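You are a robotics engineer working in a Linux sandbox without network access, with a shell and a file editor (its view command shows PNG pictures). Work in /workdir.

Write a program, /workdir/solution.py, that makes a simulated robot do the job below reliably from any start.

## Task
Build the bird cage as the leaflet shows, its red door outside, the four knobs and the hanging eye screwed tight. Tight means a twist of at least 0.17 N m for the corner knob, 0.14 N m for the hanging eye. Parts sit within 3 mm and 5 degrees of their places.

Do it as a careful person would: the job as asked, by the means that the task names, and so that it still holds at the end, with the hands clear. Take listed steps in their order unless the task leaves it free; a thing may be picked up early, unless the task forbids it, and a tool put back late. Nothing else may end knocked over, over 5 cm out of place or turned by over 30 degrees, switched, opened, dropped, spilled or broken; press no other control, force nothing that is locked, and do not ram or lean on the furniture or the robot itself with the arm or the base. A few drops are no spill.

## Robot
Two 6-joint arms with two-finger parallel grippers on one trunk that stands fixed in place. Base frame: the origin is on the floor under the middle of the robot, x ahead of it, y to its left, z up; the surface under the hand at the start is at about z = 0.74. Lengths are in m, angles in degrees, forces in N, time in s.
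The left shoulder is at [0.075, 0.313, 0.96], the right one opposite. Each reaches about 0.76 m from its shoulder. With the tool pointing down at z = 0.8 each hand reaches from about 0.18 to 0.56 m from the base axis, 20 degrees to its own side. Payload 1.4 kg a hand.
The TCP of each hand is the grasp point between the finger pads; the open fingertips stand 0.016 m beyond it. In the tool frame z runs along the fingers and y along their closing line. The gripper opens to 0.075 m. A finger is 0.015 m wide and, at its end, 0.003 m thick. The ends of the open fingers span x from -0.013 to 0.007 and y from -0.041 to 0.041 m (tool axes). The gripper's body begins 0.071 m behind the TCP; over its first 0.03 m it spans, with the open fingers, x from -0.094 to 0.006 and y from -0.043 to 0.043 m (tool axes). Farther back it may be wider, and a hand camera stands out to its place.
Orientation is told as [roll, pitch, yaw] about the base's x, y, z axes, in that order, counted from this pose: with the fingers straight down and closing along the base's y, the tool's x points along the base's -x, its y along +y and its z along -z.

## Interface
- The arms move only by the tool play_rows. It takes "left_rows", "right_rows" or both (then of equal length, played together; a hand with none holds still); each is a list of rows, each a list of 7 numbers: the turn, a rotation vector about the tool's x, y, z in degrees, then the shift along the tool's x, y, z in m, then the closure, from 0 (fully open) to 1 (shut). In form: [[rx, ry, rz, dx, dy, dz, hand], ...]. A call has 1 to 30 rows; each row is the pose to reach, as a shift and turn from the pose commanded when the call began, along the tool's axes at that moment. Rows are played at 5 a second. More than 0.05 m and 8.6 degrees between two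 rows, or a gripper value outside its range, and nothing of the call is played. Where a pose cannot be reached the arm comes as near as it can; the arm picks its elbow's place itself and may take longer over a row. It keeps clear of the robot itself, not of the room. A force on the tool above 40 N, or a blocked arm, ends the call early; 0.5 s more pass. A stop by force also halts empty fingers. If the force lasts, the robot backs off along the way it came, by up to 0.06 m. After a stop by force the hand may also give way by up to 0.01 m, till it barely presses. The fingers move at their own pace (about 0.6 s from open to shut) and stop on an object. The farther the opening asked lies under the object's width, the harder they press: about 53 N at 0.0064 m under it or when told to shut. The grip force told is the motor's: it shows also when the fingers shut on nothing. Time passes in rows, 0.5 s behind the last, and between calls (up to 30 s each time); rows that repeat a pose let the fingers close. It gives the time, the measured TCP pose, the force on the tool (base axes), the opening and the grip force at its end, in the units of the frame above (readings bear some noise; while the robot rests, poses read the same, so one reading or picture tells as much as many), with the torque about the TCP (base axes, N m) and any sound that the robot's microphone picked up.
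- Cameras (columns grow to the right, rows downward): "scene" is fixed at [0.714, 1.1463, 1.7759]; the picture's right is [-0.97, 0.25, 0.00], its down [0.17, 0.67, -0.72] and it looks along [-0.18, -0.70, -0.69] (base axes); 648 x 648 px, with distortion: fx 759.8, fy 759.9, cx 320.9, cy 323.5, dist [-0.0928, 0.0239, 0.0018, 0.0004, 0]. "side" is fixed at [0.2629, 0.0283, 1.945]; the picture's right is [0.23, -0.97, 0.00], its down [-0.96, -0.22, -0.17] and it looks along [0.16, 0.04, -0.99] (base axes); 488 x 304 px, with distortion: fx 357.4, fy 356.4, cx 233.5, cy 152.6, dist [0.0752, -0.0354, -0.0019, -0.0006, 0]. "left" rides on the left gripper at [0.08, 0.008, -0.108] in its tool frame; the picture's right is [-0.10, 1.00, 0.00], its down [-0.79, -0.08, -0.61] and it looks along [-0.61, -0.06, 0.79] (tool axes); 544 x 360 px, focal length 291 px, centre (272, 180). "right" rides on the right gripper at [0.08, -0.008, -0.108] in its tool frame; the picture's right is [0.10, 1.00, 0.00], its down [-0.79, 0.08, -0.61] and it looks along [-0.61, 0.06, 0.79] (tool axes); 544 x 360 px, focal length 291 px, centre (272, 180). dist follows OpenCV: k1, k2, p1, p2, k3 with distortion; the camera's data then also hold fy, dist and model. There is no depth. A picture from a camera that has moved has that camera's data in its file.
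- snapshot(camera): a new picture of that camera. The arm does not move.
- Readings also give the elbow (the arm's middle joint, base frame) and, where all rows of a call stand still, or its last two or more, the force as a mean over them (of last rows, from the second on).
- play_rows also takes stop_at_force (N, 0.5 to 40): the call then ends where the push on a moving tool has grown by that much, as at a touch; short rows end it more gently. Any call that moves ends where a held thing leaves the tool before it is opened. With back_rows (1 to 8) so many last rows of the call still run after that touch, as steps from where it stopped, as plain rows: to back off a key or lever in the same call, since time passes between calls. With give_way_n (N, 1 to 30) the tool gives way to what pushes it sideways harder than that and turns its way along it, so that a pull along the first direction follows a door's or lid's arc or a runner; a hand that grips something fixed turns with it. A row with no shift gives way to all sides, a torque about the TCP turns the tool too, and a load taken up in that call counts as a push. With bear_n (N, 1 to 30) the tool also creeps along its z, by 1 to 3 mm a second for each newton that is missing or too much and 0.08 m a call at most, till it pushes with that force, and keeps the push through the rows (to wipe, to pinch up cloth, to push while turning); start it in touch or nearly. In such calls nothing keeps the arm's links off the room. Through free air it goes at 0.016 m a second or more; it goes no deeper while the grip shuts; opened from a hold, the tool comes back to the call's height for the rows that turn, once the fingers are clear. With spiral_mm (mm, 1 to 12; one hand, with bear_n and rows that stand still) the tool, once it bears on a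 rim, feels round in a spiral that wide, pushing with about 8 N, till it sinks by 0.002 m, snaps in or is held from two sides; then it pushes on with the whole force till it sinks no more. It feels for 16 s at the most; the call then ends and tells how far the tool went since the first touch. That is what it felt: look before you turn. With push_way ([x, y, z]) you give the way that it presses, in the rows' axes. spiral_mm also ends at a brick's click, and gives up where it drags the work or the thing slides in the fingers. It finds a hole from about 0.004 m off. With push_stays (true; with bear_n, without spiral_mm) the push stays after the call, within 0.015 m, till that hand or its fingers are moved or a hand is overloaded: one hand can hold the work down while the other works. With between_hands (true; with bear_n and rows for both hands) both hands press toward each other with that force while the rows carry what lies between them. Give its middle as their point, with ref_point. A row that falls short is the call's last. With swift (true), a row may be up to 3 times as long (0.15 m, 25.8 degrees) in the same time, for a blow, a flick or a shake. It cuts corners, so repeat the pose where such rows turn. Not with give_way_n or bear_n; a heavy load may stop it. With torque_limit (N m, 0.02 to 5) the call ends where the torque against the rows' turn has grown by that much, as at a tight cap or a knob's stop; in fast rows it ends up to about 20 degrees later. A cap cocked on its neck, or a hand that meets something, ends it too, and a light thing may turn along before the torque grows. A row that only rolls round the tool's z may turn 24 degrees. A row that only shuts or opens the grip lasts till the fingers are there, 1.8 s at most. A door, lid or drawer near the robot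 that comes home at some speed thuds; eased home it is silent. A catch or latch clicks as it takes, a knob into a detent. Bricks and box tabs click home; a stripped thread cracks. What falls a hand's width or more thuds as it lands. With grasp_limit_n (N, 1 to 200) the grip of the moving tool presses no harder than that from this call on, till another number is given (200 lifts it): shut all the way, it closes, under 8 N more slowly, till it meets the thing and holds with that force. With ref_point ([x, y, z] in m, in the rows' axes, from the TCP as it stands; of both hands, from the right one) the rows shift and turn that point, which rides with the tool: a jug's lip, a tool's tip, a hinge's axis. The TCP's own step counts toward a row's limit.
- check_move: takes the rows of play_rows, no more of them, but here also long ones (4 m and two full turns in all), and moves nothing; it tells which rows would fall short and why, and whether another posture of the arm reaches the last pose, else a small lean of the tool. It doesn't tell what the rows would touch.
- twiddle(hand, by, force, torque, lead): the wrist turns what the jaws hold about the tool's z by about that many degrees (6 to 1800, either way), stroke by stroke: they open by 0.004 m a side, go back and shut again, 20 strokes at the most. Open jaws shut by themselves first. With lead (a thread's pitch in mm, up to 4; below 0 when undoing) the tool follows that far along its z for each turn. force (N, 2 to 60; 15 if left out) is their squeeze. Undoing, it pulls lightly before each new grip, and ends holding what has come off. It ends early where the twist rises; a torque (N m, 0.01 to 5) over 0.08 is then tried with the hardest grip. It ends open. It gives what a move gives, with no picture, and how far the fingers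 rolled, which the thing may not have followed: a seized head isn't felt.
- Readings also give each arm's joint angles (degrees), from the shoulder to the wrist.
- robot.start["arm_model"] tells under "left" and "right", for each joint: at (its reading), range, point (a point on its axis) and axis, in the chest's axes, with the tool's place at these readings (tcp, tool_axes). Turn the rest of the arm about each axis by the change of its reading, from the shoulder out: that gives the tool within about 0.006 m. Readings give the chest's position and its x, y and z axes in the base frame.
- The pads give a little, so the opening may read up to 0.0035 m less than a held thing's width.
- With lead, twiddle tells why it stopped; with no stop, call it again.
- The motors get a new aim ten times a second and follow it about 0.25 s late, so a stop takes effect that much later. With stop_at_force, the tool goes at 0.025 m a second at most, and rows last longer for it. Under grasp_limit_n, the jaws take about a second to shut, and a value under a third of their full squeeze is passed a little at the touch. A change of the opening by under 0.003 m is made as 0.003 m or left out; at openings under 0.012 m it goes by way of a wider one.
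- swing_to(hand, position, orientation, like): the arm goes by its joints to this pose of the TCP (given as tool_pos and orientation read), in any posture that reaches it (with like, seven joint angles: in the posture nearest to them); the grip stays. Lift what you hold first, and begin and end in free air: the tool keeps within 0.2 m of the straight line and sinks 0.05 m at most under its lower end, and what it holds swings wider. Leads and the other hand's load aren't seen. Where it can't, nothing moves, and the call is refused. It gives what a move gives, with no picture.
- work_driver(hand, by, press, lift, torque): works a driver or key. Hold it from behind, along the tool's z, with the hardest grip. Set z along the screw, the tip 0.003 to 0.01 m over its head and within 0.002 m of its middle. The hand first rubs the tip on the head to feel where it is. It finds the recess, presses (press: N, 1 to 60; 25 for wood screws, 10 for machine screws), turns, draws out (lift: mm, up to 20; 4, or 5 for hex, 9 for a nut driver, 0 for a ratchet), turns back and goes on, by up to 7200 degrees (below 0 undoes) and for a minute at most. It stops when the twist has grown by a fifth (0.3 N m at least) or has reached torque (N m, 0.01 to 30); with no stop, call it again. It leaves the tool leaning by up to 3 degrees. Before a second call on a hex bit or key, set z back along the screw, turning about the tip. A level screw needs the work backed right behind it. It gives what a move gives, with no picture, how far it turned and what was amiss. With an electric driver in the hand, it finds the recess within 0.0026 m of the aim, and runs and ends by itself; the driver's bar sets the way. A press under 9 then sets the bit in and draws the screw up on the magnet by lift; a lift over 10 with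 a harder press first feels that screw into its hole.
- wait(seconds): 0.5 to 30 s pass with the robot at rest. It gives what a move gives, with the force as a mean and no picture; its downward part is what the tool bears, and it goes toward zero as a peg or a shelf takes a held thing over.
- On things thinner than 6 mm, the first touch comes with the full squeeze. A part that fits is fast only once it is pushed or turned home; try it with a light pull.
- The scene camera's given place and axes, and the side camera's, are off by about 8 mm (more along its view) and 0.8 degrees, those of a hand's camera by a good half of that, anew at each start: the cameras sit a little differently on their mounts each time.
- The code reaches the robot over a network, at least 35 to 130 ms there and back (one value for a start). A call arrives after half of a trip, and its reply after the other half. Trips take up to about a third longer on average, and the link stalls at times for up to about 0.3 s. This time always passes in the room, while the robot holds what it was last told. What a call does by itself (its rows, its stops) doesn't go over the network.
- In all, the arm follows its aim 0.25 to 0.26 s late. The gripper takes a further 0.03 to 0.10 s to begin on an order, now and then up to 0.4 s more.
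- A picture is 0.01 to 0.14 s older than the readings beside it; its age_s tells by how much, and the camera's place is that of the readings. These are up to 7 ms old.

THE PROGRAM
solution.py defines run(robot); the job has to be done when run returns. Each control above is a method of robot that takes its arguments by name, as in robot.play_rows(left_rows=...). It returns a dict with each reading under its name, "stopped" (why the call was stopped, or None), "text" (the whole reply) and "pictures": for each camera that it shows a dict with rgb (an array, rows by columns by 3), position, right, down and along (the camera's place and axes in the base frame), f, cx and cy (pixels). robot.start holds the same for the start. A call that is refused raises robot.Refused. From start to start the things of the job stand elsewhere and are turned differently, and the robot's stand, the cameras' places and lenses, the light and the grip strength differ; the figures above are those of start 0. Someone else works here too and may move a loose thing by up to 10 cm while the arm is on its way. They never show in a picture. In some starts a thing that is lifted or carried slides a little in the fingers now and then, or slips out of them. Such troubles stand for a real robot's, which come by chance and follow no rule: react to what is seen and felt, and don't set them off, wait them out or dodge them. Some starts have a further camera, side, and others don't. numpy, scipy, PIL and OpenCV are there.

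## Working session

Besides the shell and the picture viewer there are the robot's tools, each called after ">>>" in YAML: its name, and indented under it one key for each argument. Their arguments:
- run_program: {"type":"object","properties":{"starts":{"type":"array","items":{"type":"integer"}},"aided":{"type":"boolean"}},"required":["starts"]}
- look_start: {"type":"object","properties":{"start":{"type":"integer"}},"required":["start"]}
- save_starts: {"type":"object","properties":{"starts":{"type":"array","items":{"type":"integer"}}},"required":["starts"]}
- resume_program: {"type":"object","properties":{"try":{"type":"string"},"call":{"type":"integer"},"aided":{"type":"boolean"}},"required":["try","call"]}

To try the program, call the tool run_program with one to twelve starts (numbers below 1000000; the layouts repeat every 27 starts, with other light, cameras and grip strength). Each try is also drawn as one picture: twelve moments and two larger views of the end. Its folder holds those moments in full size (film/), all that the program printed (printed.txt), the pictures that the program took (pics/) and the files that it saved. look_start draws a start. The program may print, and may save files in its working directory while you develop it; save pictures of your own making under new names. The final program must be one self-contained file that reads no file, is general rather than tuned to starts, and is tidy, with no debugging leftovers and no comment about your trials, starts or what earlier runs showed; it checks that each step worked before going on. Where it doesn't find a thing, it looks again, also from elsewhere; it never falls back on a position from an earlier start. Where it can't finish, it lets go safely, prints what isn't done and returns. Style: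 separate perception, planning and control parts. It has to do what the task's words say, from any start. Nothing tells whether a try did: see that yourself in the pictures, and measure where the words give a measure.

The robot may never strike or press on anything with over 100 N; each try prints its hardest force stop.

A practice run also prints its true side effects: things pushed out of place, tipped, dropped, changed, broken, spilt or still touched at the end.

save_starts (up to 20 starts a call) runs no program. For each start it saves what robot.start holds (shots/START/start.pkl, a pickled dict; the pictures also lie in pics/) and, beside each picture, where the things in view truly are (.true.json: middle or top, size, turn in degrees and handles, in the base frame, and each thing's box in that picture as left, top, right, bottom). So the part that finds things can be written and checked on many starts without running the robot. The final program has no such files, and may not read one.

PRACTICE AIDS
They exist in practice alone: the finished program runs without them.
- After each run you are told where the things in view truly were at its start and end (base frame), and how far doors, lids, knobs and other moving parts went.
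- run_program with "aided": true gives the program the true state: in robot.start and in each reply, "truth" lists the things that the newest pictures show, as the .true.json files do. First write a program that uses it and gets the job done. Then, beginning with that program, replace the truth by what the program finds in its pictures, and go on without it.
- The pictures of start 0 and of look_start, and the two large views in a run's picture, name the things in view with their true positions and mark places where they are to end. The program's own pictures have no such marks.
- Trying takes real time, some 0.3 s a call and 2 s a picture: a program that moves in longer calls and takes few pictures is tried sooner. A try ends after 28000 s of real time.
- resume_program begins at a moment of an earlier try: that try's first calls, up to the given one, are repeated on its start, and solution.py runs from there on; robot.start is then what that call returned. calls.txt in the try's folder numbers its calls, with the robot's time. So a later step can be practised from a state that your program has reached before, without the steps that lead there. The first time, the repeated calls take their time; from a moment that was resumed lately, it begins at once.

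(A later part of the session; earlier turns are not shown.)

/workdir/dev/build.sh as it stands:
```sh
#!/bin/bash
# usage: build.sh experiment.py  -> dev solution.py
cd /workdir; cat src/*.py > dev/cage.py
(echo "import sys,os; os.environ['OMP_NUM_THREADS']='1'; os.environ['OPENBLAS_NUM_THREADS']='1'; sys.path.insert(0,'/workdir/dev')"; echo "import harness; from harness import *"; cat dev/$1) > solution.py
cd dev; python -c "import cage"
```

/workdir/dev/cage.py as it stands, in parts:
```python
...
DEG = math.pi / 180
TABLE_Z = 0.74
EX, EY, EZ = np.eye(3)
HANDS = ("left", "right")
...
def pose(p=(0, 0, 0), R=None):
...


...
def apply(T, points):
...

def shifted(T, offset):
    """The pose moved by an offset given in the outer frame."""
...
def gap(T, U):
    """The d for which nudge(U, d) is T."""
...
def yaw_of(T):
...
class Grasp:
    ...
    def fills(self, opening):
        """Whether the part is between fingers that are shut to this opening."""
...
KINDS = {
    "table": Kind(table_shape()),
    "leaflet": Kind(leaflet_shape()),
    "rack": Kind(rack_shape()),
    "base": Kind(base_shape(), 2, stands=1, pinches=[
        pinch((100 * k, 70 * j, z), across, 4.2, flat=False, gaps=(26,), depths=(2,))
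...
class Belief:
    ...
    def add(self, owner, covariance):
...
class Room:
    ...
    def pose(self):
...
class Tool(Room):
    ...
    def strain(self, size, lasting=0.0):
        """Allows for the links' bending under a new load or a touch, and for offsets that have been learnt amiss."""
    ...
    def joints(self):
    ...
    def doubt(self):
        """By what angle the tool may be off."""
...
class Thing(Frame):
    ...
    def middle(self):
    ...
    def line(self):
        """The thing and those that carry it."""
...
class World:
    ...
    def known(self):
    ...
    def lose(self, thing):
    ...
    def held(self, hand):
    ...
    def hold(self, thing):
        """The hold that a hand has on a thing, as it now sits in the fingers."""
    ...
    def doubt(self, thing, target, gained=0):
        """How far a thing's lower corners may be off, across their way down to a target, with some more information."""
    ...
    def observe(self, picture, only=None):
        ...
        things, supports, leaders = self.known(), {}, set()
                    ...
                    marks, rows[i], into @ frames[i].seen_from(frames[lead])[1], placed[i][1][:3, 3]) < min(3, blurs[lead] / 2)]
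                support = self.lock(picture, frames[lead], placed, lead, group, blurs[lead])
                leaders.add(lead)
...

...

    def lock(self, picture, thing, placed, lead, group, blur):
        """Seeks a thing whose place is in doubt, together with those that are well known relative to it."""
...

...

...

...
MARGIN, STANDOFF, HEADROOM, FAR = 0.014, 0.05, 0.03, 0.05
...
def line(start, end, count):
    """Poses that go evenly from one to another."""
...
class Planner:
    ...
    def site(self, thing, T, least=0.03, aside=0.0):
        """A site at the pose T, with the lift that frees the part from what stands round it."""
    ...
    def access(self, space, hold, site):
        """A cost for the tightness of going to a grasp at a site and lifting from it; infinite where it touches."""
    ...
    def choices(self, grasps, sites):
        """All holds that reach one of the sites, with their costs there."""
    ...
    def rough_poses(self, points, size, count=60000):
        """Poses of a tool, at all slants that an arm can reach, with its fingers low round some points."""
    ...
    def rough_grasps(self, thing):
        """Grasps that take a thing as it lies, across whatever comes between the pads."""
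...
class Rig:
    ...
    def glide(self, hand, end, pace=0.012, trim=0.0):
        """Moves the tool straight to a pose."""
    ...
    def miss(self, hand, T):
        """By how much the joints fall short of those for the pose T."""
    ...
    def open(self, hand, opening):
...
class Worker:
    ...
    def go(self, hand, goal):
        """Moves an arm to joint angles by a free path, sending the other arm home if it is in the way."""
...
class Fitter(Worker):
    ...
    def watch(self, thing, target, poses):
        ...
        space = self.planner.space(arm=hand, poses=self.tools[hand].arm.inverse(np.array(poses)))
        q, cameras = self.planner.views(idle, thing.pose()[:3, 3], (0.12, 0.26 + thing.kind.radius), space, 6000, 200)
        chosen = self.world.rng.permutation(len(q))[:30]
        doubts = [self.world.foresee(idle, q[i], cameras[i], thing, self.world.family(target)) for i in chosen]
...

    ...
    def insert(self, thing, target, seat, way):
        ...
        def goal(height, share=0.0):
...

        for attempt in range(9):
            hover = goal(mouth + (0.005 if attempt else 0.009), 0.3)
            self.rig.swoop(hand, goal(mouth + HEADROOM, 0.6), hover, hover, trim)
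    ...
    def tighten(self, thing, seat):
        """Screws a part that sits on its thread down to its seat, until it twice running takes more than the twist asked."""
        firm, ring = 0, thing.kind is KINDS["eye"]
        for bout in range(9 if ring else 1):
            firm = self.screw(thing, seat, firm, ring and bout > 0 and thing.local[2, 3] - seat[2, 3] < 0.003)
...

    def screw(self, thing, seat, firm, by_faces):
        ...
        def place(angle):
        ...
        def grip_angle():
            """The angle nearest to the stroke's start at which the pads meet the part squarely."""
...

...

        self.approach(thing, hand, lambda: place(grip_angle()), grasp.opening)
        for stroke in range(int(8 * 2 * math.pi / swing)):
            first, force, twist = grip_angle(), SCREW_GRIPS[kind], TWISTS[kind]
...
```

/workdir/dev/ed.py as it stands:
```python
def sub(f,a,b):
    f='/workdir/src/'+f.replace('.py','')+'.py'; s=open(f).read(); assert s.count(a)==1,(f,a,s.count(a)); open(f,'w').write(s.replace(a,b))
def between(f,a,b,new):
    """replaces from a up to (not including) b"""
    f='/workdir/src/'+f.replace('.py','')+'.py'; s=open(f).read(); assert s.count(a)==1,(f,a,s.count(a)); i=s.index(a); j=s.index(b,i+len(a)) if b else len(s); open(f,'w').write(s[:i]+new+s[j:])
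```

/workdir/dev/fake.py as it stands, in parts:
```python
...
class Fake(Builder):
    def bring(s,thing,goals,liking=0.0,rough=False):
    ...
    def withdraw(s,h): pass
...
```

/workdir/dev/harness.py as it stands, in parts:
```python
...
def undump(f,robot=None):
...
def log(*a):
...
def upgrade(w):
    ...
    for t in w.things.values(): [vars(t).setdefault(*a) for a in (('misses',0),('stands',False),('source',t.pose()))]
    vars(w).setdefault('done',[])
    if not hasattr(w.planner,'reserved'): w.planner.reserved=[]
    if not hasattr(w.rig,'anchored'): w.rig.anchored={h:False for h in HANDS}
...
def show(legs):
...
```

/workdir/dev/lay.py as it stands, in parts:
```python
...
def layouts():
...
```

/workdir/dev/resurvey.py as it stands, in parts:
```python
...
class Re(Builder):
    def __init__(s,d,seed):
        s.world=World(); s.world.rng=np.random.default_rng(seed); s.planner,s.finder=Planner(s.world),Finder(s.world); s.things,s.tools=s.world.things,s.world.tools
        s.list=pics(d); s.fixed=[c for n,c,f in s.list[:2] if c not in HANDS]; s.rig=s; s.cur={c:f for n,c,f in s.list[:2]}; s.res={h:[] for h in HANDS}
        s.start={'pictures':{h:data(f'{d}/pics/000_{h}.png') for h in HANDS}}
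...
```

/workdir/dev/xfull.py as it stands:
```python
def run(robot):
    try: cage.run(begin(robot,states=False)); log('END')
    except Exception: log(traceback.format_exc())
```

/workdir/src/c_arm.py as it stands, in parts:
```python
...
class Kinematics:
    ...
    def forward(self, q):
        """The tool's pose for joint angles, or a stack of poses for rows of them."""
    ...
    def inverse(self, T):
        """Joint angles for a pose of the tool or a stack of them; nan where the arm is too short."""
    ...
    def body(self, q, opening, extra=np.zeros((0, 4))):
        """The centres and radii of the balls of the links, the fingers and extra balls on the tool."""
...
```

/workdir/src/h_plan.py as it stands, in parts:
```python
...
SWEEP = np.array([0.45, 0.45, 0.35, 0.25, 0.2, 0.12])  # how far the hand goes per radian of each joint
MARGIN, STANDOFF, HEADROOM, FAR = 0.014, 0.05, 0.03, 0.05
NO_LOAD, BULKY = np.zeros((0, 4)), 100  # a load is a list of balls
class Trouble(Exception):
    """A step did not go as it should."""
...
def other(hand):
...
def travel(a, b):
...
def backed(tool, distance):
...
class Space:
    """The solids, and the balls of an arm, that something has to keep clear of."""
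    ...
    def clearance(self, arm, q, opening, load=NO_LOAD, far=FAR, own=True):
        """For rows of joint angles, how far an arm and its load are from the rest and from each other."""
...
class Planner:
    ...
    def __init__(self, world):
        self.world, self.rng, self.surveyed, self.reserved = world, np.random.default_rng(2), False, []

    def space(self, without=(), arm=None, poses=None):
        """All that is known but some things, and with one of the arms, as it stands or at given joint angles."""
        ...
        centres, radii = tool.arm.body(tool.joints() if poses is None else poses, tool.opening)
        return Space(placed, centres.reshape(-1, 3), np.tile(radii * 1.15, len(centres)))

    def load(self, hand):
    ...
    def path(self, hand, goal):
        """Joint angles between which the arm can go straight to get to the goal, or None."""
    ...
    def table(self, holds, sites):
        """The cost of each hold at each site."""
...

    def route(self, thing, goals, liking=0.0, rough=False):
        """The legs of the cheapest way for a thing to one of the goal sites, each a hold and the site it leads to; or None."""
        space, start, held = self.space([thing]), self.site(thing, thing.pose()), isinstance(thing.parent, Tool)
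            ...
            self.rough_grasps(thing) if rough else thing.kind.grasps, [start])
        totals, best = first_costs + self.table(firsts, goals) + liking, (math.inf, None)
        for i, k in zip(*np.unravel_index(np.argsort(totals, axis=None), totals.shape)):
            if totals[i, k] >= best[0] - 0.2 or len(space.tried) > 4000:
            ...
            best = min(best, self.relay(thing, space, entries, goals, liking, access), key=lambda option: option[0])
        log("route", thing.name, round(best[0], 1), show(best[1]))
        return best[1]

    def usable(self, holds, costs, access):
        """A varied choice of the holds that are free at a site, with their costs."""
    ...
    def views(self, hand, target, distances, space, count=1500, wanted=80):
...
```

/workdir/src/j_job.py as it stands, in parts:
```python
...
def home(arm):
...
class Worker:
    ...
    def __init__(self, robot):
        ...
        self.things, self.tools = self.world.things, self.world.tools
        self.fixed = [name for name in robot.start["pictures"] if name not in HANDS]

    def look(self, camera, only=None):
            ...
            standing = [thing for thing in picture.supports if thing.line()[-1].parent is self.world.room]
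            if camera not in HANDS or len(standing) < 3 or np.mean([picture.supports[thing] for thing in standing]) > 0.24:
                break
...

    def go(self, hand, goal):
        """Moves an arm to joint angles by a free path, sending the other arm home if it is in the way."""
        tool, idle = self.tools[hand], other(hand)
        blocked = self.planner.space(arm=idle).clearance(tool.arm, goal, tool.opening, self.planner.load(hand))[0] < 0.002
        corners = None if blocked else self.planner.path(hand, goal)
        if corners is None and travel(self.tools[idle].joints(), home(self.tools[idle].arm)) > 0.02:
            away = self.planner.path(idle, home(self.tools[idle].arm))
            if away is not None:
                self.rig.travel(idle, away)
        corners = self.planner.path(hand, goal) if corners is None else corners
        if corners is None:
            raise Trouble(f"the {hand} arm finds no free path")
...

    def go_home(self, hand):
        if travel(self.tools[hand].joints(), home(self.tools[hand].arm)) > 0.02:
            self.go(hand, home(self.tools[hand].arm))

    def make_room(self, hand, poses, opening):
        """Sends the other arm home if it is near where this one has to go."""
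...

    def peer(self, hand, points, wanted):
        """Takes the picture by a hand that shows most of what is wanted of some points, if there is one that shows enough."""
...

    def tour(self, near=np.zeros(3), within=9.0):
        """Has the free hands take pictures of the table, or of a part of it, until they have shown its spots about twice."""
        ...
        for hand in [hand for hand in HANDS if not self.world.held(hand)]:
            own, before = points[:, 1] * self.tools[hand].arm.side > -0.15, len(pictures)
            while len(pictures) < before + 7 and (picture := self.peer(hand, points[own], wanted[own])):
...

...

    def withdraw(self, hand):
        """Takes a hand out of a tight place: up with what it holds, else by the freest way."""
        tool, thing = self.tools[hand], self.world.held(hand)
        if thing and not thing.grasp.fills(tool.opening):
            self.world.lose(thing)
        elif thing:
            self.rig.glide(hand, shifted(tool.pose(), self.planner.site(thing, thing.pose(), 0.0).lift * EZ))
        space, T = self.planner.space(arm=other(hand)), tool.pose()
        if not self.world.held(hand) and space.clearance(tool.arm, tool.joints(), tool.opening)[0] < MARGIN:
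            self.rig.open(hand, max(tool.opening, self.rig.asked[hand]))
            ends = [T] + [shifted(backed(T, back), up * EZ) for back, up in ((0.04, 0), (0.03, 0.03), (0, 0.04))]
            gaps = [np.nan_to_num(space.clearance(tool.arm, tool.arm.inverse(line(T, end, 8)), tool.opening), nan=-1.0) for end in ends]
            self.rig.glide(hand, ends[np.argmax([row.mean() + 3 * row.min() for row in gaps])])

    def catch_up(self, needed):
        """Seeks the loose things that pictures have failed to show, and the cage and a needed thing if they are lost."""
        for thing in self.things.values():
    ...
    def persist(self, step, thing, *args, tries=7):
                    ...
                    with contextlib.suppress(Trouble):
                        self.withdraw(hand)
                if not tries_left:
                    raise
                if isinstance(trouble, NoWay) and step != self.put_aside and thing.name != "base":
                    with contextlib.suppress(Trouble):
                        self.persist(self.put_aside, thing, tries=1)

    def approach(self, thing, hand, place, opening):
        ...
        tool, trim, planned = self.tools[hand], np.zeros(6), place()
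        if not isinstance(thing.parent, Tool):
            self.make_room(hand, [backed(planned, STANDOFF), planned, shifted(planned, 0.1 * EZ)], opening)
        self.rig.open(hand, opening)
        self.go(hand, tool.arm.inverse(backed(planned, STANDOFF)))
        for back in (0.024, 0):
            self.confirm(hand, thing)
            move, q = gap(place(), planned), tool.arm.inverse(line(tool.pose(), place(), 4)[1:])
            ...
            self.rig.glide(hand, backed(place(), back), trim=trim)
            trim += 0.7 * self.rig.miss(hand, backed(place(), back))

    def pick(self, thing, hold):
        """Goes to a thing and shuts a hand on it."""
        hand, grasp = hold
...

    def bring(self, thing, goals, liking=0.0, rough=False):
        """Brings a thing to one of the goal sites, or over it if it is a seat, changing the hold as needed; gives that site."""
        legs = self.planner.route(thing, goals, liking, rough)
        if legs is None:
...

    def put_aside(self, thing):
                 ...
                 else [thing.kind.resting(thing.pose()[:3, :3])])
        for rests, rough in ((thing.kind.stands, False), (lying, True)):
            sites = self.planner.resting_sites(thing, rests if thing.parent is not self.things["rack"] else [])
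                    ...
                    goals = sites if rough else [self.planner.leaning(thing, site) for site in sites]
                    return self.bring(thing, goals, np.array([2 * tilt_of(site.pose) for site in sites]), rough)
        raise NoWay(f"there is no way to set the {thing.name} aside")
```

View /workdir/tmp/a.png

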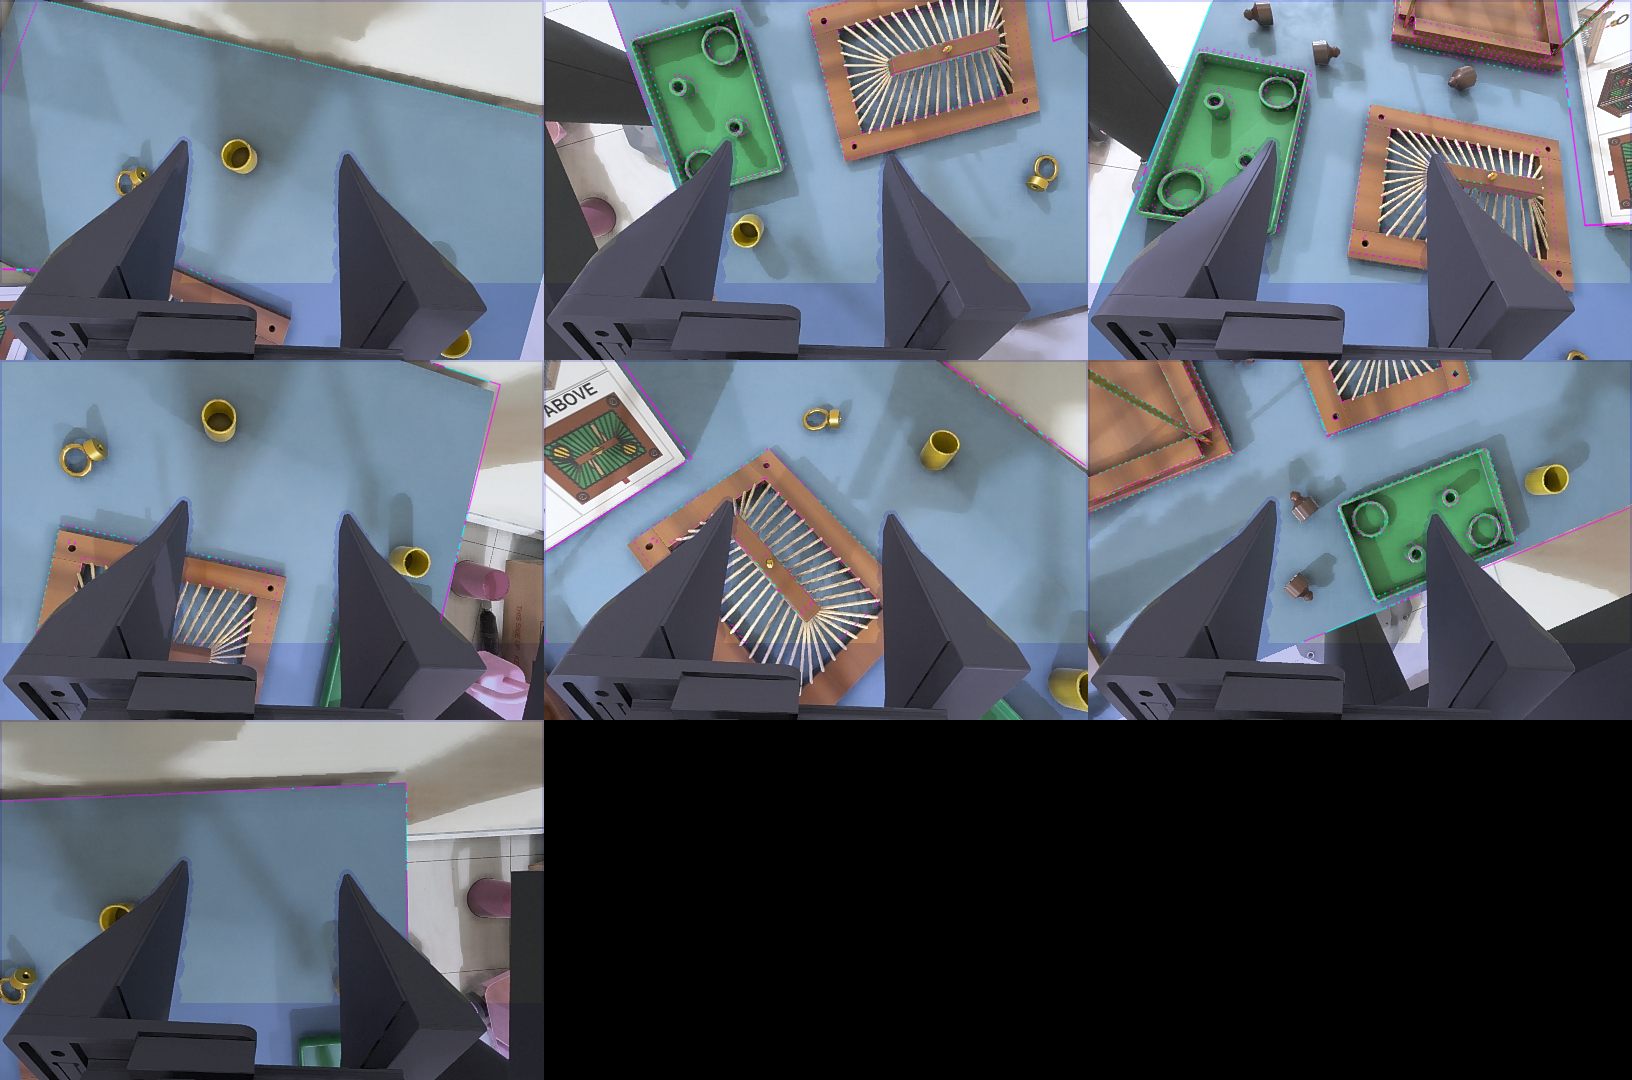

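```bash
cd /workdir/dev; cat fake.py | head -60; grep -n "class Grasp" -A32 ../src/e_kit.py; grep -n "def body" -A16 ../src/c_arm.py
```

```text
"""plans the whole job offline from survey checkpoints: fake.py run ..."""
from lay import *
OUT=[]
cage.checkpoint=lambda *a:0; cage.mm=mm; cage.show=show; cage.tru=lambda *a:''
def lg(*a):
    if a[0]=='carriage': OUT.append(f'c{a[1]:.1f}')
    if a[0]=='site': OUT.append(f'{a[1]}')
    if a[0]=='route' and (a[3].count('>')!=1 or a[2]>7) and a[2]<99: OUT.append(f'{a[1]} {a[2]} {a[3]}')
cage.log=lg
class Fake(Builder):
    def bring(s,thing,goals,liking=0.0,rough=False):
        legs=s.planner.route(thing,goals,liking,rough)
        if rough: OUT.append('(rough)')
        if legs is None:
            s.__class__=Builder; dump((s,thing,goals,liking),f'/tmp/nr_{s.tag}_{thing.name.replace(" ","")}.pkl'); s.__class__=Fake
            raise NoWay('no route '+thing.name)
        site=legs[-1][1]; thing.reset(s.world.room,site.pose if site.rest is None else site.rest,ON_TABLE); return site
    def insert(s,thing,target,seat,way): thing.reset(target,pose(way.thread*EZ)@seat,ON_TABLE)
    def place_base(s,base,spot):
        holds,way=s.planner.carriage(base,[spot@t for t in base.kind.twins]); base.reset(s.world.room,spot,ON_TABLE)
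        OUT.append('B'+' '.join(f"{h.hand[0]}{(h.grasp.centre*100).round().astype(int)}p{math.degrees(math.acos(-h.grasp.tool[2,2])):.0f}" for h in holds)+f' up{(way[1][2,3]-way[0][2,3])*1e3:.0f}')
    def catch_up(s,t):
        if not t.known: raise Trouble('unknown '+t.name)
    def withdraw(s,h): pass
    def go_home(s,h): pass
    def seek(s,t): raise Trouble('unknown '+t.name)
    def persist(s,step,thing,*a,tries=3):
        try: Builder.persist(s,step,thing,*a,tries=tries)
        except Trouble as t:
            if tries<3: raise
            OUT.append('FAIL '+thing.name); thing.known=False
    def tighten(s,thing,seat):
        h,a,sw=s.planner.strokes(thing,s.things['base'].pose()@seat); s.sw.append(f"{h.hand[0]}{sw/DEG:.0f}"); thing.local=seat
if __name__=='__main__':
  import re
  for k in sys.argv[1:]:
    w=load(int(k)); w.__class__=Fake; w.sw=[]; OUT.clear(); t0=time.time(); w.planner.reserved=[]; w.planner.surveyed=True
    try: w.lay_out(); w.assemble()
    except Trouble as t: OUT.append('STOP '+str(t))
    print(k,f'{time.time()-t0:.0f}s',' '.join(w.sw),'|',re.sub(r'\[-?\d+,-?\d+,-?\d+\]','',';'.join(OUT).replace('>seat','').replace("'",'').replace('knob ','k').replace('>table','>T')),flush=True)
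140:class Grasp:
141-    """The tool's pose in a part's frame, with the pinch that it makes."""
142-
143-    def __init__(self, tool, hold, opening, cost):
144-        self.tool, self.opening, self.cost = tool, min(opening, FULL_OPENING), cost
145-        self.centre, self.across, self.width, _, self.force, _, self.flat, *_ = self.hold = hold
146-
147-    def fills(self, opening):
148-        """Whether the part is between fingers that are shut to this opening."""
149-        return max(self.width - 0.0045, self.width / 4) < opening < self.width + 0.003
150-
151-
152-Hold = collections.namedtuple("Hold", "hand grasp")
153-
154-
155-class Kind:
156-    """A sort of part: its shape, its symmetry, the ways it can lie, the ways to hold it and the strokes to screw it by."""
157-
158-    def __init__(self, shape, folds=1, ups=(EZ,), stands=0, pinches=(), swings=()):
159-        self.shape, self.pinches, self.swings = shape.done(), pinches, swings
160-        self.twins = [pose(R=rot_z(2 * math.pi * k / folds)) for k in range(folds)]
161-        self.middle = (shape.lo + shape.hi) / 2
162-        self.radius = np.linalg.norm(shape.hi - shape.lo) / 2
163-        self.points, self.normals, self.materials, self.area = shape.skin(1500, np.random.default_rng(0))
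164-        self.rests = [self.resting(align(up, EZ)) for up in ups]
165-        self.stands = self.rests[:stands]
166-
167-    def resting(self, R):
168-        """The pose in which the part, turned by R, lies on the plane z = 0 with its middle over the origin."""
169-        return pose(-(R @ self.middle) * (1, 1, 0) - (self.points @ R[2]).min() * EZ, R)
170-
171-    @functools.cached_property
172-    def balls(self):
122:    def body(self, q, opening, extra=np.zeros((0, 4))):
123-        """The centres and radii of the balls of the links, the fingers and extra balls on the tool."""
124-        R, p = self.frames(q)
125-        balls = np.vstack([self.balls, self.fingers(opening), extra])
126-        link = np.concatenate([self.link, np.full(len(balls) - len(self.link), 6)])
127-        centres = np.empty((len(R), len(balls), 3))
128-        for k in (1, 2, 3, 6):
129-            centres[:, link == k] = balls[link == k, :3] @ R[:, k].transpose(0, 2, 1) + p[:, k, None]
130-        return centres, balls[:, 3]
131-
132-
133-def joint_room(q):
134-    """How far joint angles are from their stops and from a stretched elbow or wrist; negative when out of reach."""
135-    room = np.minimum(q - LIMITS[:, 0], LIMITS[:, 1] - q).min(-1)
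136-    straight = np.minimum(q[..., 2] - 22 * DEG, 75 * DEG - np.abs(q[..., 4] - math.pi / 2)) / 2
137-    return np.nan_to_num(np.minimum(room, straight), nan=-1.0)
138-
```

```bash
cd /workdir/dev; python - <<'E'
from ed import *
# planner
sub('h_plan','''        self.world, self.rng, self.surveyed, self.reserved = world, np.random.default_rng(2), False, []
''','''        self.world, self.rng, self.surveyed, self.reserved = world, np.random.default_rng(2), False, []
        self.tried = collections.defaultdict(list)
''')
sub('h_plan','''        return Space(placed, centres.reshape(-1, 3), np.tile(radii * 1.15, len(centres)))
''','''        radii = 1.15 * radii + ELBOW_ROOM * (np.arange(len(radii)) < len(tool.arm.balls))
        return Space(placed, centres.reshape(-1, 3), np.tile(radii, len(centres)))
''')
sub('h_plan','MARGIN, STANDOFF, HEADROOM, FAR = 0.014, 0.05, 0.03, 0.05','MARGIN, ELBOW_ROOM, STANDOFF, HEADROOM, FAR = 0.014, 0.01, 0.05, 0.03, 0.05')
sub('h_plan','''    def route(self, thing, goals, liking=0.0, rough=False):
        """The legs of the cheapest way for a thing to one of the goal sites, each a hold and the site it leads to; or None."""''',
'''    def staleness(self, thing, holds):
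        """A cost for each hold that is like one with which the thing was to be picked up before."""
        return np.array([[sum(2.5 * math.exp(-np.sum(((hold.grasp.tool - old.grasp.tool)[:3] * (1, 1, 1, 30)) ** 2))
                              for old in self.tried[thing] if old.hand == hold.hand)] for hold in holds]).reshape(-1, 1)

    def route(self, thing, goals, liking=0.0, rough=False, most=math.inf):
        """The legs of the cheapest way for a thing to one of the goal sites, each a hold and the site it leads to; or None."""''')
sub('h_plan','''        totals, best = first_costs + self.table(firsts, goals) + liking, (math.inf, None)
''','''        first_costs += self.staleness(thing, firsts)
        totals, best = first_costs + self.table(firsts, goals) + liking, (most, None)
''')
sub('h_plan','''        log("route", thing.name, round(best[0], 1), show(best[1]))
''','''        log("route", thing.name, round(best[0], 1), show(best[1]))
        if best[1] and not held:
            self.tried[thing].append(best[1][0][0])
''')
# worker
sub('j_job','''        if corners is None and travel(self.tools[idle].joints(), home(self.tools[idle].arm)) > 0.02:
''','''        if corners is None and not self.world.held(idle) and not self.at_home(idle):
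''')
sub('j_job','''    def go_home(self, hand):
        if travel(self.tools[hand].joints(), home(self.tools[hand].arm)) > 0.02:
''','''    def at_home(self, hand):
        return travel(self.tools[hand].joints(), home(self.tools[hand].arm)) < 0.02

    def go_home(self, hand):
        if not self.at_home(hand):
''')
sub('j_job','''        blocked = self.planner.space(arm=idle).clearance(tool.arm, goal, tool.opening, self.planner.load(hand))[0] < 0.002
        corners = None if blocked else self.planner.path(hand, goal)
''','''        corners = self.planner.path(hand, goal)
''')
sub('j_job','''        tool, idle = self.tools[hand], other(hand)
        corners = self.planner.path(hand, goal)
''','''        idle = other(hand)
        self.make_room(hand, self.tools[hand].arm.forward(goal[None]))
        corners = self.planner.path(hand, goal)
''')
between('j_job','    def make_room(','    def peer(','''    def make_room(self, hand, poses):
        """Sends the other arm home if it is free and near where this one has to go."""
        tool, idle = self.tools[hand], self.tools[other(hand)]
        centres, radii = idle.arm.body(idle.joints(), idle.opening)
        q, near = tool.arm.inverse(np.array(poses)), Space([], centres[0], radii)
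        if not self.world.held(idle.hand) and near.clearance(tool.arm, q, tool.opening, self.planner.load(hand), own=False).min() < 0.035:
            self.go_home(idle.hand)

''')
sub('j_job','''        if not isinstance(thing.parent, Tool):
            self.make_room(hand, [backed(planned, STANDOFF), planned, shifted(planned, 0.1 * EZ)], opening)
''','''        self.make_room(hand, [planned, shifted(planned, 0.1 * EZ)])
''')
sub('j_job','''            trim += 0.7 * self.rig.miss(hand, backed(place(), back))
''','''            trim += 0.7 * self.rig.miss(hand, backed(place(), back))
        if np.linalg.norm(gap(tool.pose(), place())[:3]) > 0.007:
            raise Trouble(f"the {hand} hand does not get to the {thing.name}")
''')
sub('j_job','''                        self.withdraw(hand)
                if not tries_left:
''','''                        self.withdraw(hand)
                for hand in HANDS:
                    with contextlib.suppress(Trouble):
                        if not self.world.held(hand):
                            self.go_home(hand)
                if not tries_left:
''')
sub('j_job','def bring(self, thing, goals, liking=0.0, rough=False):','def bring(self, thing, goals, liking=0.0, **terms):')
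sub('j_job','self.planner.route(thing, goals, liking, rough)','self.planner.route(thing, goals, liking, **terms)')
sub('j_job','for rests, rough in ((thing.kind.stands, False), (lying, True)):','for rests, rough, most in ((thing.kind.stands, False, 18), (lying, True, math.inf), (thing.kind.stands, False, math.inf)):')
sub('j_job','for site in sites]), rough)','for site in sites]), rough=rough, most=most)')
sub('j_job','''    def tour(self, near''','''    def calibrate(self, hand):
        """Has a hand look at the large parts until it is known how its arm is off."""
        large = [thing for thing in self.world.known() if thing.kind.pinches and thing.kind.radius > 0.06]
        points = np.vstack([np.zeros((0, 3))] + [apply(thing.pose(), thing.kind.points[::50]) for thing in large])
        points = points[(points[:, 1] * self.tools[hand].arm.side > -0.2) & (points[:, 2] < TABLE_Z + 0.06)]
        for _ in range(3):
            if len(points) and self.tools[hand].doubt() > 0.8 * DEG:
                self.peer(hand, points, np.ones(len(points)))

    def tour(self, near''')
sub('j_job','''            own, before = points''','''            self.calibrate(hand)
            own, before = points''')
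sub('j_job','np.mean([picture.supports[thing] for thing in standing]) > 0.24','np.median([picture.supports[thing] for thing in standing]) > 0.25')
# fitter
sub('k_fit','''        q, cameras = self.planner.views(idle, thing.pose()[:3, 3], (0.12, 0.26 + thing.kind.radius), space, 6000, 200)
''','''        for distances in ((0.12, 0.26 + thing.kind.radius), (0.25, 0.45)):
            q, cameras = self.planner.views(idle, thing.pose()[:3, 3], distances, space, 6000, 200)
            if len(q) > 5:
                break
''')
sub('k_fit','''        for attempt in range(9):
            hover''','''        self.make_room(hand, [goal(way.thread), goal(mouth)])
        for attempt in range(9):
            hover''')
sub('k_fit','''        firm, ring = 0, thing.kind is KINDS["eye"]
''','''        firm, ring = 0, thing.kind is KINDS["eye"]
''')
sub('k_fit','''        self.approach(thing, hand, lambda: place(grip_angle()), grasp.opening)
''','''        self.go_home(other(hand))
        self.approach(thing, hand, lambda: place(grip_angle()), grasp.opening)
''')
sub('f_world','def lock(self, picture, thing, placed, lead, group, blur):','def lock(self, picture, thing, placed, group, blur):')
sub('f_world','placed, lead, group, blurs[lead])','placed, group, blurs[lead])')
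E
sed -i 's/def bring(s,thing,goals,liking=0.0,rough=False):/def bring(s,thing,goals,liking=0.0,rough=False,most=math.inf):/; s/route(thing,goals,liking,rough)/route(thing,goals,liking,rough,most)/' fake.py
sed -i "s/    if not hasattr(w.planner,'reserved')/    vars(w.planner).setdefault('tried',collections.defaultdict(list))\n&/" harness.py
sed -n 1,15p lay.py; grep -n "def forward" -A8 ../src/c_arm.py; grep -n "def carriage" -A3 ../src/h_plan.py
```

```text
from env import *
cage.checkpoint=lambda *a:0; cage.mm=mm; cage.show=show; cage.tru=lambda *a:''; cage.log=lambda *a:0
def layouts():
    o={}
    for d in sorted(glob.glob('/workdir/runs/0[3-9]*')):
        if d.split('/')[-1][:3]<'034' or not os.path.exists(d+'/log.txt'): continue
        l=[x for x in open(d+'/log.txt') if 'CHECKPOINT survey' in x]
        if l: o[int(d.split('start')[-1])%27]=(d,int(l[0][1:].split(']')[0]))
    return dict(sorted(o.items()))
def load(k):
    d,n=layouts()[k]; w=upgrade(undump(f'{d}/ck/{n}.pkl')); w.tag=k; return w
if __name__=='__main__':
    for k,(d,n) in layouts().items():
        w=load(k)
        print(k,d.split('/')[-1],' '.join((f"{t.name[0]}({t.middle()[0]*1e3:.0f},{t.middle()[1]*1e3:.0f},{math.degrees(math.atan2(t.pose()[1,2],t.pose()[0,2])):.0f}{'' if tilt_of(t.pose())>1 else 'U'})" if t.known else t.name+'?') for t in w.world.all('knob')+w.world.all('eye')))
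73:    def forward(self, q):
74-        """The tool's pose for joint angles, or a stack of poses for rows of them."""
75-        R, p = self.frames(q)
76-        T = np.tile(np.eye(4), (len(R), 1, 1))
77-        T[:, :3, :3], T[:, :3, 3] = R[:, 6], p[:, 6]
78-        return T if np.ndim(q) == 2 else T[0]
79-
80-    def axes(self, R):
81-        return np.stack([-self.side * R[:, 0, :, 2], R[:, 1, :, 1], R[:, 2, :, 1], R[:, 3, :, 1],
295:    def carriage(self, thing, goals):
296-        """A hold for each hand, and the poses through which the two carry a heavy thing level to one of the goals."""
297-        space, start, kind, options = self.space([thing]), thing.pose(), thing.kind, []
298-        for goal, lift in itertools.product(goals, (0.035, 0.055, 0.09, 0.13)):
```

```bash
cd /workdir/dev; python - <<'E'
from ed import *
sub('j_job','''        self.fixed = [name for name in robot.start["pictures"] if name not in HANDS]
''','''        self.fixed, self.engaged = [name for name in robot.start["pictures"] if name not in HANDS], set()
''')
sub('j_job','if corners is None and not self.world.held(idle) and not self.at_home(idle):','if corners is None and idle not in self.engaged and not self.at_home(idle):')
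sub('j_job','if not self.world.held(idle.hand) and near.clearance','if idle.hand not in self.engaged and near.clearance')
sub('j_job','''            raise Trouble(f"the {hand} hand does not get to the {thing.name}")
''','''            raise Trouble(f"the {hand} hand does not get to the {thing.name}")
        self.engaged.add(hand)
''')
sub('j_job','''        self.rig.open(hand, opening)
        self.tools[hand].strain(0.2 * DEG)
''','''        self.rig.open(hand, opening)
        self.engaged.discard(hand)
        self.tools[hand].strain(0.2 * DEG)
''')
between('j_job','    def withdraw(','    def catch_up(','''    def withdraw(self, hand):
        """Takes a hand out of a tight place: up with what it holds, else by the freest way."""
        tool, thing = self.tools[hand], self.world.held(hand)
        if thing and thing.grasp.fills(tool.opening):
            return self.rig.glide(hand, shifted(tool.pose(), self.planner.site(thing, thing.pose(), 0.0).lift * EZ))
        if thing:
            self.world.lose(thing)
        self.engaged.discard(hand)
        self.rig.open(hand, max(tool.opening, self.rig.asked[hand]))
        space, T = self.planner.space(arm=other(hand)), tool.pose()
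        if space.clearance(tool.arm, tool.joints(), tool.opening)[0] < MARGIN:
            ends = [T] + [shifted(backed(T, back), up * EZ) for back, up in ((0.04, 0), (0.03, 0.03), (0, 0.04))]
            gaps = [np.nan_to_num(space.clearance(tool.arm, tool.arm.inverse(line(T, end, 8)), tool.opening), nan=-1.0) for end in ends]
            self.rig.glide(hand, ends[np.argmax([row.mean() + 3 * row.min() for row in gaps])])

''')
sub('j_job','''                for hand in HANDS:
                    with contextlib.suppress(Trouble):
                        self.withdraw(hand)
                for hand in HANDS:
                    with contextlib.suppress(Trouble):
                        if not self.world.held(hand):
                            self.go_home(hand)
                if not tries_left:
''','''                self.recover()
                if not tries_left:
''')
sub('j_job','''    def catch_up(''','''    def recover(self):
        """Takes both hands out of where they are, the empty ones first and home."""
        for hand in sorted(HANDS, key=lambda hand: bool(self.world.held(hand))):
            with contextlib.suppress(Trouble):
                self.withdraw(hand)
                if hand not in self.engaged:
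                    self.go_home(hand)

    def catch_up(''')
E
sed -i "s/    vars(w).setdefault('done',\[\])/&; vars(w).setdefault('engaged',{h for h in HANDS if w.world.held(h)})/" harness.py
sed -i "s/    def withdraw(s,h): pass/    def recover(s): pass/" fake.py; sed -i "s/s.list=pics(d);/s.engaged=set(); s.calibrate=lambda h:0; s.list=pics(d);/" resurvey.py
./build.sh xfull.py; (python fake.py 15 2 4 > ../tmp/f1.txt 2>&1 &  python fake.py 20 24 25 26 > ../tmp/f2.txt 2>&1; wait); cat ../tmp/f1.txt ../tmp/f2.txt | cut -c1-700
```

```text
15 48s r140 l110 l140 r150 l90 | [0.4 0. ];k4 9.7 lp45>T rp49>T;c1.4;Bl[10  7 15]p45 r[-10  -7  15]p45 up35;door 18 NONE;(rough);door 18 NONE;(rough);FAIL door;k2 6.1 rp15>T rp45;k1 6.4 lp30>T lp75;k3 10.0 rp30>T rp90;eye 8.7 rp19>T rp60
2 79s l100 r140 r130 l150 l90 | [ 0.4 -0. ];k1 18 NONE;k1 7.2 rp0>T;(rough);k2 18 NONE;k2 7.4 lp33>T;(rough);k3 14.2 lp51>air rp35>T;c2.6;Bl[10  7 11]p60 r[-10  -7  15]p30 up35;short 2 8.3 lp38>air rp60;doorway 7.8 lp73>air rp60;door 6.7 lp75>air rp15
4 27s r130 l100 r140 l140 l90 | [0.4 0. ];c4.3;Bl[10 -7 15]p60 r[-10  -7  15]p60 up55;doorway 7.3 lp46>air rp45;door 18 NONE;door 9.3 lp48>T;(rough);door 7.3 lp60>air rp30;eye 12.5 rp72>air lp90
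20 97s l90 r130 r140 l140 r90 | [0.4  0.01];k1 18 NONE;k1 8.7 lp43>T;(rough);k3 18 NONE;k3 8.4 lp31>T;(rough);k4 13.4 lp63>air rp20>T;c1.0;Bl[10 -7 15]p45 r[-10   7  15]p30 up35;doorway 7.7 lp101>air rp60;door 6.9 lp100>air rp0;k1 18 NONE;k1 7.5 lp16>T;(rough)
24 29s l90 r130 r140 l140 r90 | [ 0.4  -0.01];k1 13.0 rp56>air lp9>T;k2 7.5 rp49>T rp6>T;c4.6;Bl[-10   7  15]p45 r[-10  -7  15]p60 up35;doorway 7.5 lp46>air rp45;door 18 NONE;(rough);door 18 NONE;(rough);FAIL door
25 20s r130 r140 l140 l110 r90 | [0.4 0. ];k1 18 NONE;k1 8.5 lp47>T;(rough);c1.6;Bl[10 -7 15]p45 r[-10   7  15]p45 up35;doorway 8.1 lp103>air rp45;door 18 NONE;(rough);door 18 NONE;(rough);FAIL door
26 48s r130 r140 l90 l140 r90 | [ 0.4  -0.01];k1 9.9 lp34>T lp41>T;k2 18 NONE;k2 7.5 rp31>T;(rough);c2.0;Bl[-10   7  15]p60 r[10 -7 15]p45 up55;short 2 7.9 lp78>air rp45;doorway 7.7 lp55>air rp45;door 18 NONE;door 8.4 lp51>T;(rough);door 6.5 lp95>air rp15;k3 13.4 lp59>air rp30;eye 7.6 rp4>T rp90
```

```bash
cd /workdir/dev; cat why.py; grep -n "def door" -A16 ../src/e_kit.py; grep -n '"door"' ../src/e_kit.py | cut -c1-260; grep -n "def pinch" -A10 ../src/e_kit.py; grep -n "def grasps" -A28 ../src/e_kit.py; cat > t.py <<'E'
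from lay import *
for k in layouts():
    w=load(k); t=w.things['door']; T=t.pose(); r=inv(w.things['rack'].pose())@T
    print(k,(t.middle()*1e3).round(),'rack',(r[:3,3]*1e3).round(),T[2,:3].round(1),round(math.degrees(math.atan2(T[1,2],T[0,2]))),'RACK',w.things['rack'].pose()[:2,3].round(3),round(yaw_of(w.things['rack'].pose())/DEG))
E
python t.py
```

```text
from env import *
for f in sys.argv[1:]:
    w,thing,goals,liking=undump(f); P=w.planner
    space,start=P.space([thing]),P.site(thing,thing.pose())
    hs,c=P.choices(thing,[start]); a=np.array([P.access(space,h,start) for h in hs])
    ok=[h for h,v in zip(hs,a) if v<9]
    T=thing.pose(); print(f[8:],thing.middle()*1e3,'axis',T[:3,2],'lift',start.lift,'reach',len(hs),'free',len(ok))
    d=collections.Counter(f"{h.hand[0]}{(h.grasp.centre*1e3).round().astype(int).tolist()}ax{math.degrees(math.acos(-h.grasp.tool[2,2])):.0f}".replace(' ','') for h in ok); print('  in ',dict(d))
    ls,c=P.choices(thing,goals); ex=[]
    for h,row in zip(ls,c):
        if P.rng.random()<300/len(ls) and any(P.access(space,h,goals[k])<9 for k in np.argsort(row)[:min(2,np.isfinite(row).sum())]): ex.append(h)
    d=collections.Counter(f"{h.hand[0]}{(h.grasp.centre*1e3).round().astype(int).tolist()}ax{math.degrees(math.acos(-h.grasp.tool[2,2])):.0f}".replace(' ','') for h in ex); print('  out',dict(d), len(thing.kind.grasps))
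58:def doorway_shape():
59-    shape = panel_shape(93, 13, 30).box((-27.2, 27.2), (-11.3, -3), (1, 11.2), WOOD)
60-    for k in PAIR:
61-        shape.box((22.3 * k, 30.7 * k), (-3, 3), (11.3, 74.5), WOOD)
62-        shape.box((27.2 * k, 32 * k), (-8.9, -3), (1, 61), WOOD).box((22 * k, 32 * k), (-11.3, -8.9), (1, 61), WOOD)
63-    return shape
64-
65-
66:def door_shape():
67-    shape = Shape().box((-19, 19), (-2.1, 2.1), (0, 8.2), RED).box((-19, 19), (-2.1, 2.1), (50, 66), RED)
68-    for k in PAIR:
69-        shape.box((19 * k, 26 * k), (-2.1, 2.1), (0, 66), RED)
70-    for x in (-9.5, 0, 9.5):
71-        shape.tube((x, 0, 8.2), (x, 0, 50), 1.3, CANE, rims=False)
72-    return shape.box((-6.8, 6.8), (-22, -2.1), (52, 65), RED)
73-
74-
75-def roof_shape():
76-    shape = Shape().box((-51.3, 51.3), (-7.5, 7.5), (36.6, 53), WOOD).tube((0, 0, 53), (0, 0, 63), 2.1, BRASS, rims=False)
77-    for k in PAIR:
78-        shape.box((-115, 115), (58 * k, 85 * k), (0, 7.3), WOOD).box((88 * k, 115 * k), (-58, 58), (0, 7.3), WOOD)
79-        for share in np.linspace(-1, 1, 13):
80-            shape.tube((81 * share, 60 * k, 7), (48 * share, 6 * k, 38), 1.4, CANE, rims=False, edges=False)
81-        for share in np.linspace(-1, 1, 8):
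82-            shape.tube((90 * k, 48 * share, 7), (50 * k, 5 * share, 38), 1.4, CANE, rims=False, edges=False)
217:    "door": Kind(door_shape(), 1, ((0, math.sin(69 * DEG), math.cos(69 * DEG)), -EY), 1, [
246:         "door": [slot(0, -5.9, 11.2)], "roof": [slot(0, 0, 175)], "eye": [slot(0, 0, 228)],
251:        "doorway": Way(0.152), "door": Way(0.0498, aside=-0.015 * EY), "roof": Way(0.021), "knob": Way(0.0137, 0.0065),
124:def pinch(centre, across, width, cost=0.0, force=53, gaps=(30, 12), flat=True, depths=(0, 5, 10)):
125-    """A place to hold a part (mm): where the pads meet it, their closing line, the gaps to come in with, how far beyond the TCP."""
126-    return np.array(centre, float) * MM, unit(across), width * MM, cost, force, np.array(gaps) * MM, flat, np.array(depths) * MM
127-
128-
129-def around(count):
130-    return [(math.cos(a), math.sin(a), 0) for a in np.arange(count) * math.pi / count]
131-
132-
133-def panel_pinches(half, bars):
134-    rails = [pinch((x, 0, 144), EY, 6, abs(x) / 60, gaps=(24, 14)) for x in np.linspace(12 - half, half - 12, 7)]
176:    def grasps(self):
177-        """Every pinch from every side from which the hand gets at it without touching the part."""
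178-        hand, found = Kinematics("left"), []
179-        for hold in self.pinches:
180-            centre, across, width, cost, _, gaps, _, depths = hold
181-            palm = hand.balls[hand.link == 6]
182-            balls = np.vstack([hand.fingers(width + gaps[-1]), hand.fingers(width + 0.004), palm + (0, 0, 0, 0.004),
183-                               palm * (1, -1, 1, 1) + (0, 0, 0, 0.004)])
184-            for angle, flip, depth in itertools.product(np.arange(24) * 15 * DEG, PAIR, depths):
185-                tool = pose(centre, align(EY, across * flip) @ rot_y(angle)) @ pose(-depth * EZ)
186-                if (self.shape.distance(apply(tool, balls[:, :3])) > balls[:, 3]).all():
187-                    found += [Grasp(tool, hold, width + slack, cost + 30 * abs(depth - 0.003) + 25 * (gaps[0] - slack))
188-                              for slack in gaps]
189-        return found
190-
191-    def nearest_twin(self, T, other):
192-        """Of the poses that look the same as T, the one that is turned least from another."""
193-        return max((T @ twin for twin in self.twins), key=lambda U: np.trace(U[:3, :3].T @ other[:3, :3]))
194-
195-
196-FLAT = (EY, -EY)
197-KINDS = {
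198-    "table": Kind(table_shape()),
199-    "leaflet": Kind(leaflet_shape()),
200-    "rack": Kind(rack_shape()),
201-    "base": Kind(base_shape(), 2, stands=1, pinches=[
202-        pinch((100 * k, 70 * j, z), across, 4.2, flat=False, gaps=(26,), depths=(2,))
203-        for k, j in QUADRANTS for z in (70, 110, 150) for across in around(8)]),
204-    "tray": Kind(tray_shape(), 2, stands=1, pinches=[
0 [564. 560. 752.] rack [-82. 106.  10.] [0.  0.9 0.4] 53 RACK [0.62 0.43] 0
1 [340. 603. 744.] rack [-262.  236.    2.] [0.  0.9 0.4] -157 RACK [0.63 0.38] 0
2 [393. 515. 744.] rack [-262.  219.    1.] [0.  0.9 0.4] 23 RACK [0.62 0.28] 0
3 [439. 601. 744.] rack [-163.  291.    2.] [0.  0.9 0.4] -136 RACK [0.63 0.33] 0
4 [702. 357. 744.] rack [98. 46.  3.] [-0.   0.9  0.3] -41 RACK [0.58 0.33] 0
5 [464. 511. 744.] rack [-88. 204.   2.] [0.  0.9 0.4] 134 RACK [0.58 0.28] 0
6 [466. 457. 744.] rack [-158.  193.    2.] [0.  0.9 0.4] 96 RACK [0.63 0.23] 0
7 [680. 372. 744.] rack [80. 75.  2.] [0.  0.9 0.4] -54 RACK [0.58 0.33] 0
8 [306. 602. 744.] rack [-273.  187.    2.] [0.  0.9 0.4] 90 RACK [0.58 0.38] 0
9 [562. 444. 752.] rack [-88. 188.  10.] [0.  0.9 0.4] -49 RACK [0.63 0.28] 0
10 [400. 384. 752.] rack [-248.  137.   10.] [0.  0.9 0.4] 154 RACK [0.68 0.23] 0
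11 [426. 606. 744.] rack [-235.  197.    2.] [0.  0.9 0.4] 120 RACK [0.68 0.38] 0
12 [378. 207. 744.] rack [-212. -156.    2.] [0.  0.9 0.4] 72 RACK [0.58 0.33] 0
13 [525. 199. 744.] rack [-146. -170.    2.] [0.  0.9 0.4] 106 RACK [0.68 0.34] 0
14 [704. 302. 744.] rack [141. -60.   2.] [0.  0.9 0.4] 107 RACK [0.57 0.33] 0
15 [732. 455. 744.] rack [90. -1.  2.] [0.  0.9 0.4] 60 RACK [0.62 0.43] 0
16 [442. 405. 752.] rack [-230.  207.   10.] [0.  0.9 0.4] -101 RACK [0.68 0.23] 0
17 [330. 382. 744.] rack [-262.   96.    2.] [0.  0.9 0.4] 172 RACK [0.63 0.28] 0
18 [661. 446. 744.] rack [ 46. 205.   2.] [0.  0.9 0.4] -112 RACK [0.63 0.27] 0
19 [537. 522. 744.] rack [-70. 219.   2.] [0.  0.9 0.4] 123 RACK [0.63 0.28] 0
20 [487. 580. 744.] rack [-85. 217.   2.] [0.  0.9 0.4] 100 RACK [0.58 0.33] 0
21 [652. 451. 752.] rack [ 39. 199.  10.] [0.  0.9 0.4] -117 RACK [0.63 0.28] 0
22 [542. 116. 744.] rack [-168. -120.    2.] [0.  0.9 0.4] 5 RACK [0.68 0.23] 0
23 [396. 433. 752.] rack [-315.  139.   10.] [0.  0.9 0.4] 22 RACK [0.68 0.28] 0
24 [744. 384. 744.] rack [127. -31.   2.] [0.  0.9 0.4] 112 RACK [0.63 0.38] 0
25 [739. 379. 744.] rack [113. -35.   2.] [0.  0.9 0.4] 90 RACK [0.63 0.38] 0
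26 [596. 644. 744.] rack [-45. 296.   2.] [0.  0.9 0.4] -68 RACK [0.63 0.38] 0
```

```bash
cd /workdir/dev; sed -n 217,222p ../src/e_kit.py; grep -n "def rack_shape" -A22 ../src/e_kit.py; cat > t.py <<'E'
from lay import *
for k in (15,24,25):
    w,thing,goals,liking=undump(f'/tmp/nr_{k}_door.pkl'); P=w.planner
    space,start=P.space([thing]),P.site(thing,thing.pose())
    for name,gs in (('kind',thing.kind.grasps),('rough',P.rough_grasps(thing))):
        hs,c=P.choices(gs,[start]); a=np.array([P.access(space,h,start) for h in hs])
        print(k,name,len(gs),'reach',len(hs),'free',(a<9).sum(),'lift',start.lift, 'pitch',np.percentile([math.degrees(math.acos(-(start.pose@h.grasp.tool)[2,2])) for h in hs] or [0],(0,50,100)))
    pts=apply(thing.pose(),thing.kind.points); T=P.rough_poses(pts,thing.kind.radius); print('  poses',len(T), np.percentile(np.degrees(np.arccos(-T[:,2,2])),(0,50,100)) if len(T) else '')
    print(layouts()[k])
E
python t.py
```

```text
    "door": Kind(door_shape(), 1, ((0, math.sin(69 * DEG), math.cos(69 * DEG)), -EY), 1, [
        pinch((0, -14, 59), EX, 14, gaps=(22, 12))] + [pinch((0, 0, z), EX, 52, 0.4, 35, (20, 12)) for z in (14, 33, 56)] + [
        pinch((x, 0, z), EY, 4, 0.8, gaps=(20,)) for x, z in ((0, 5), (-21, 33), (21, 33), (-18, 58), (18, 58))]),
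    "roof": Kind(roof_shape(), 2, stands=1, pinches=[pinch((x, 0, 47), EY, 15, abs(x) / 60, gaps=(20,)) for x in (-24, 0, 24)] + [
        pinch((0, 0, 60.5), across, 4.8, 2.0, flat=False, gaps=(20,)) for across in around(6)]),
    "knob": Kind(knob_shape(), 24, (EZ, EX), 2, [
102:def rack_shape():
103-    """The rack, seen from the long panel's slot."""
104-    shape = Shape().box((-290.6, 30), (-110.3, 185.8), (0, 8), PINE)
105-    for (x, half), (k, j) in itertools.product(((0, 93), (-60, 93), (-120, 63), (-180, 63)), QUADRANTS):
106-        shape.box((x + 3.7 * j, x + 10.5 * j), ((half - 9.5) * k, (half + 2) * k), (8, 48), PINE)
107-    for x in (-120, -200):
108-        shape.tube((x, 148, 8), (x, 148, 24.3), 12.2, PINE, 6.4)
109-    for y in (85, 28.3, -28.3, -85):
110-        shape.tube((-250, y, 8), (-250, y, 48), 2, BRASS, edges=False)
111-    for k, j in QUADRANTS:
112-        shape.box((2.9 * j - 20, 9.7 * j - 20), (146.2 + 16.5 * k, 146.2 + 28 * k), (8, 32), PINE)
113-    return shape
114-
115-
116-def table_shape():
117-    return Shape().box((-350, 350), (-600, 600), (-25, 0), TABLE)
118-
119-
120-def leaflet_shape():
121-    return Shape().box((0, 306), (-211, 211), (-1, 0), PAPER, rot_y(-60 * DEG))
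122-
123-
124-def pinch(centre, across, width, cost=0.0, force=53, gaps=(30, 12), flat=True, depths=(0, 5, 10)):
15 kind 1410 reach 0 free 0 lift 0.03 pitch [0. 0. 0.]
15 rough 1 reach 0 free 0 lift 0.03 pitch [0. 0. 0.]
  poses 159 [46.02 54.99 61.68]
('/workdir/runs/034_start42', 23)
24 kind 1410 reach 2 free 0 lift 0.03 pitch [75.32 75.32 75.32]
24 rough 12 reach 7 free 0 lift 0.03 pitch [51.42 53.31 53.57]
  poses 144 [45.42 55.77 62.02]
('/workdir/runs/039_start51', 46)
25 kind 1410 reach 0 free 0 lift 0.03 pitch [0. 0. 0.]
25 rough 21 reach 14 free 0 lift 0.03 pitch [49.   52.41 53.65]
  poses 305 [38.07 54.44 62.53]
('/workdir/runs/039_start52', 49)
```

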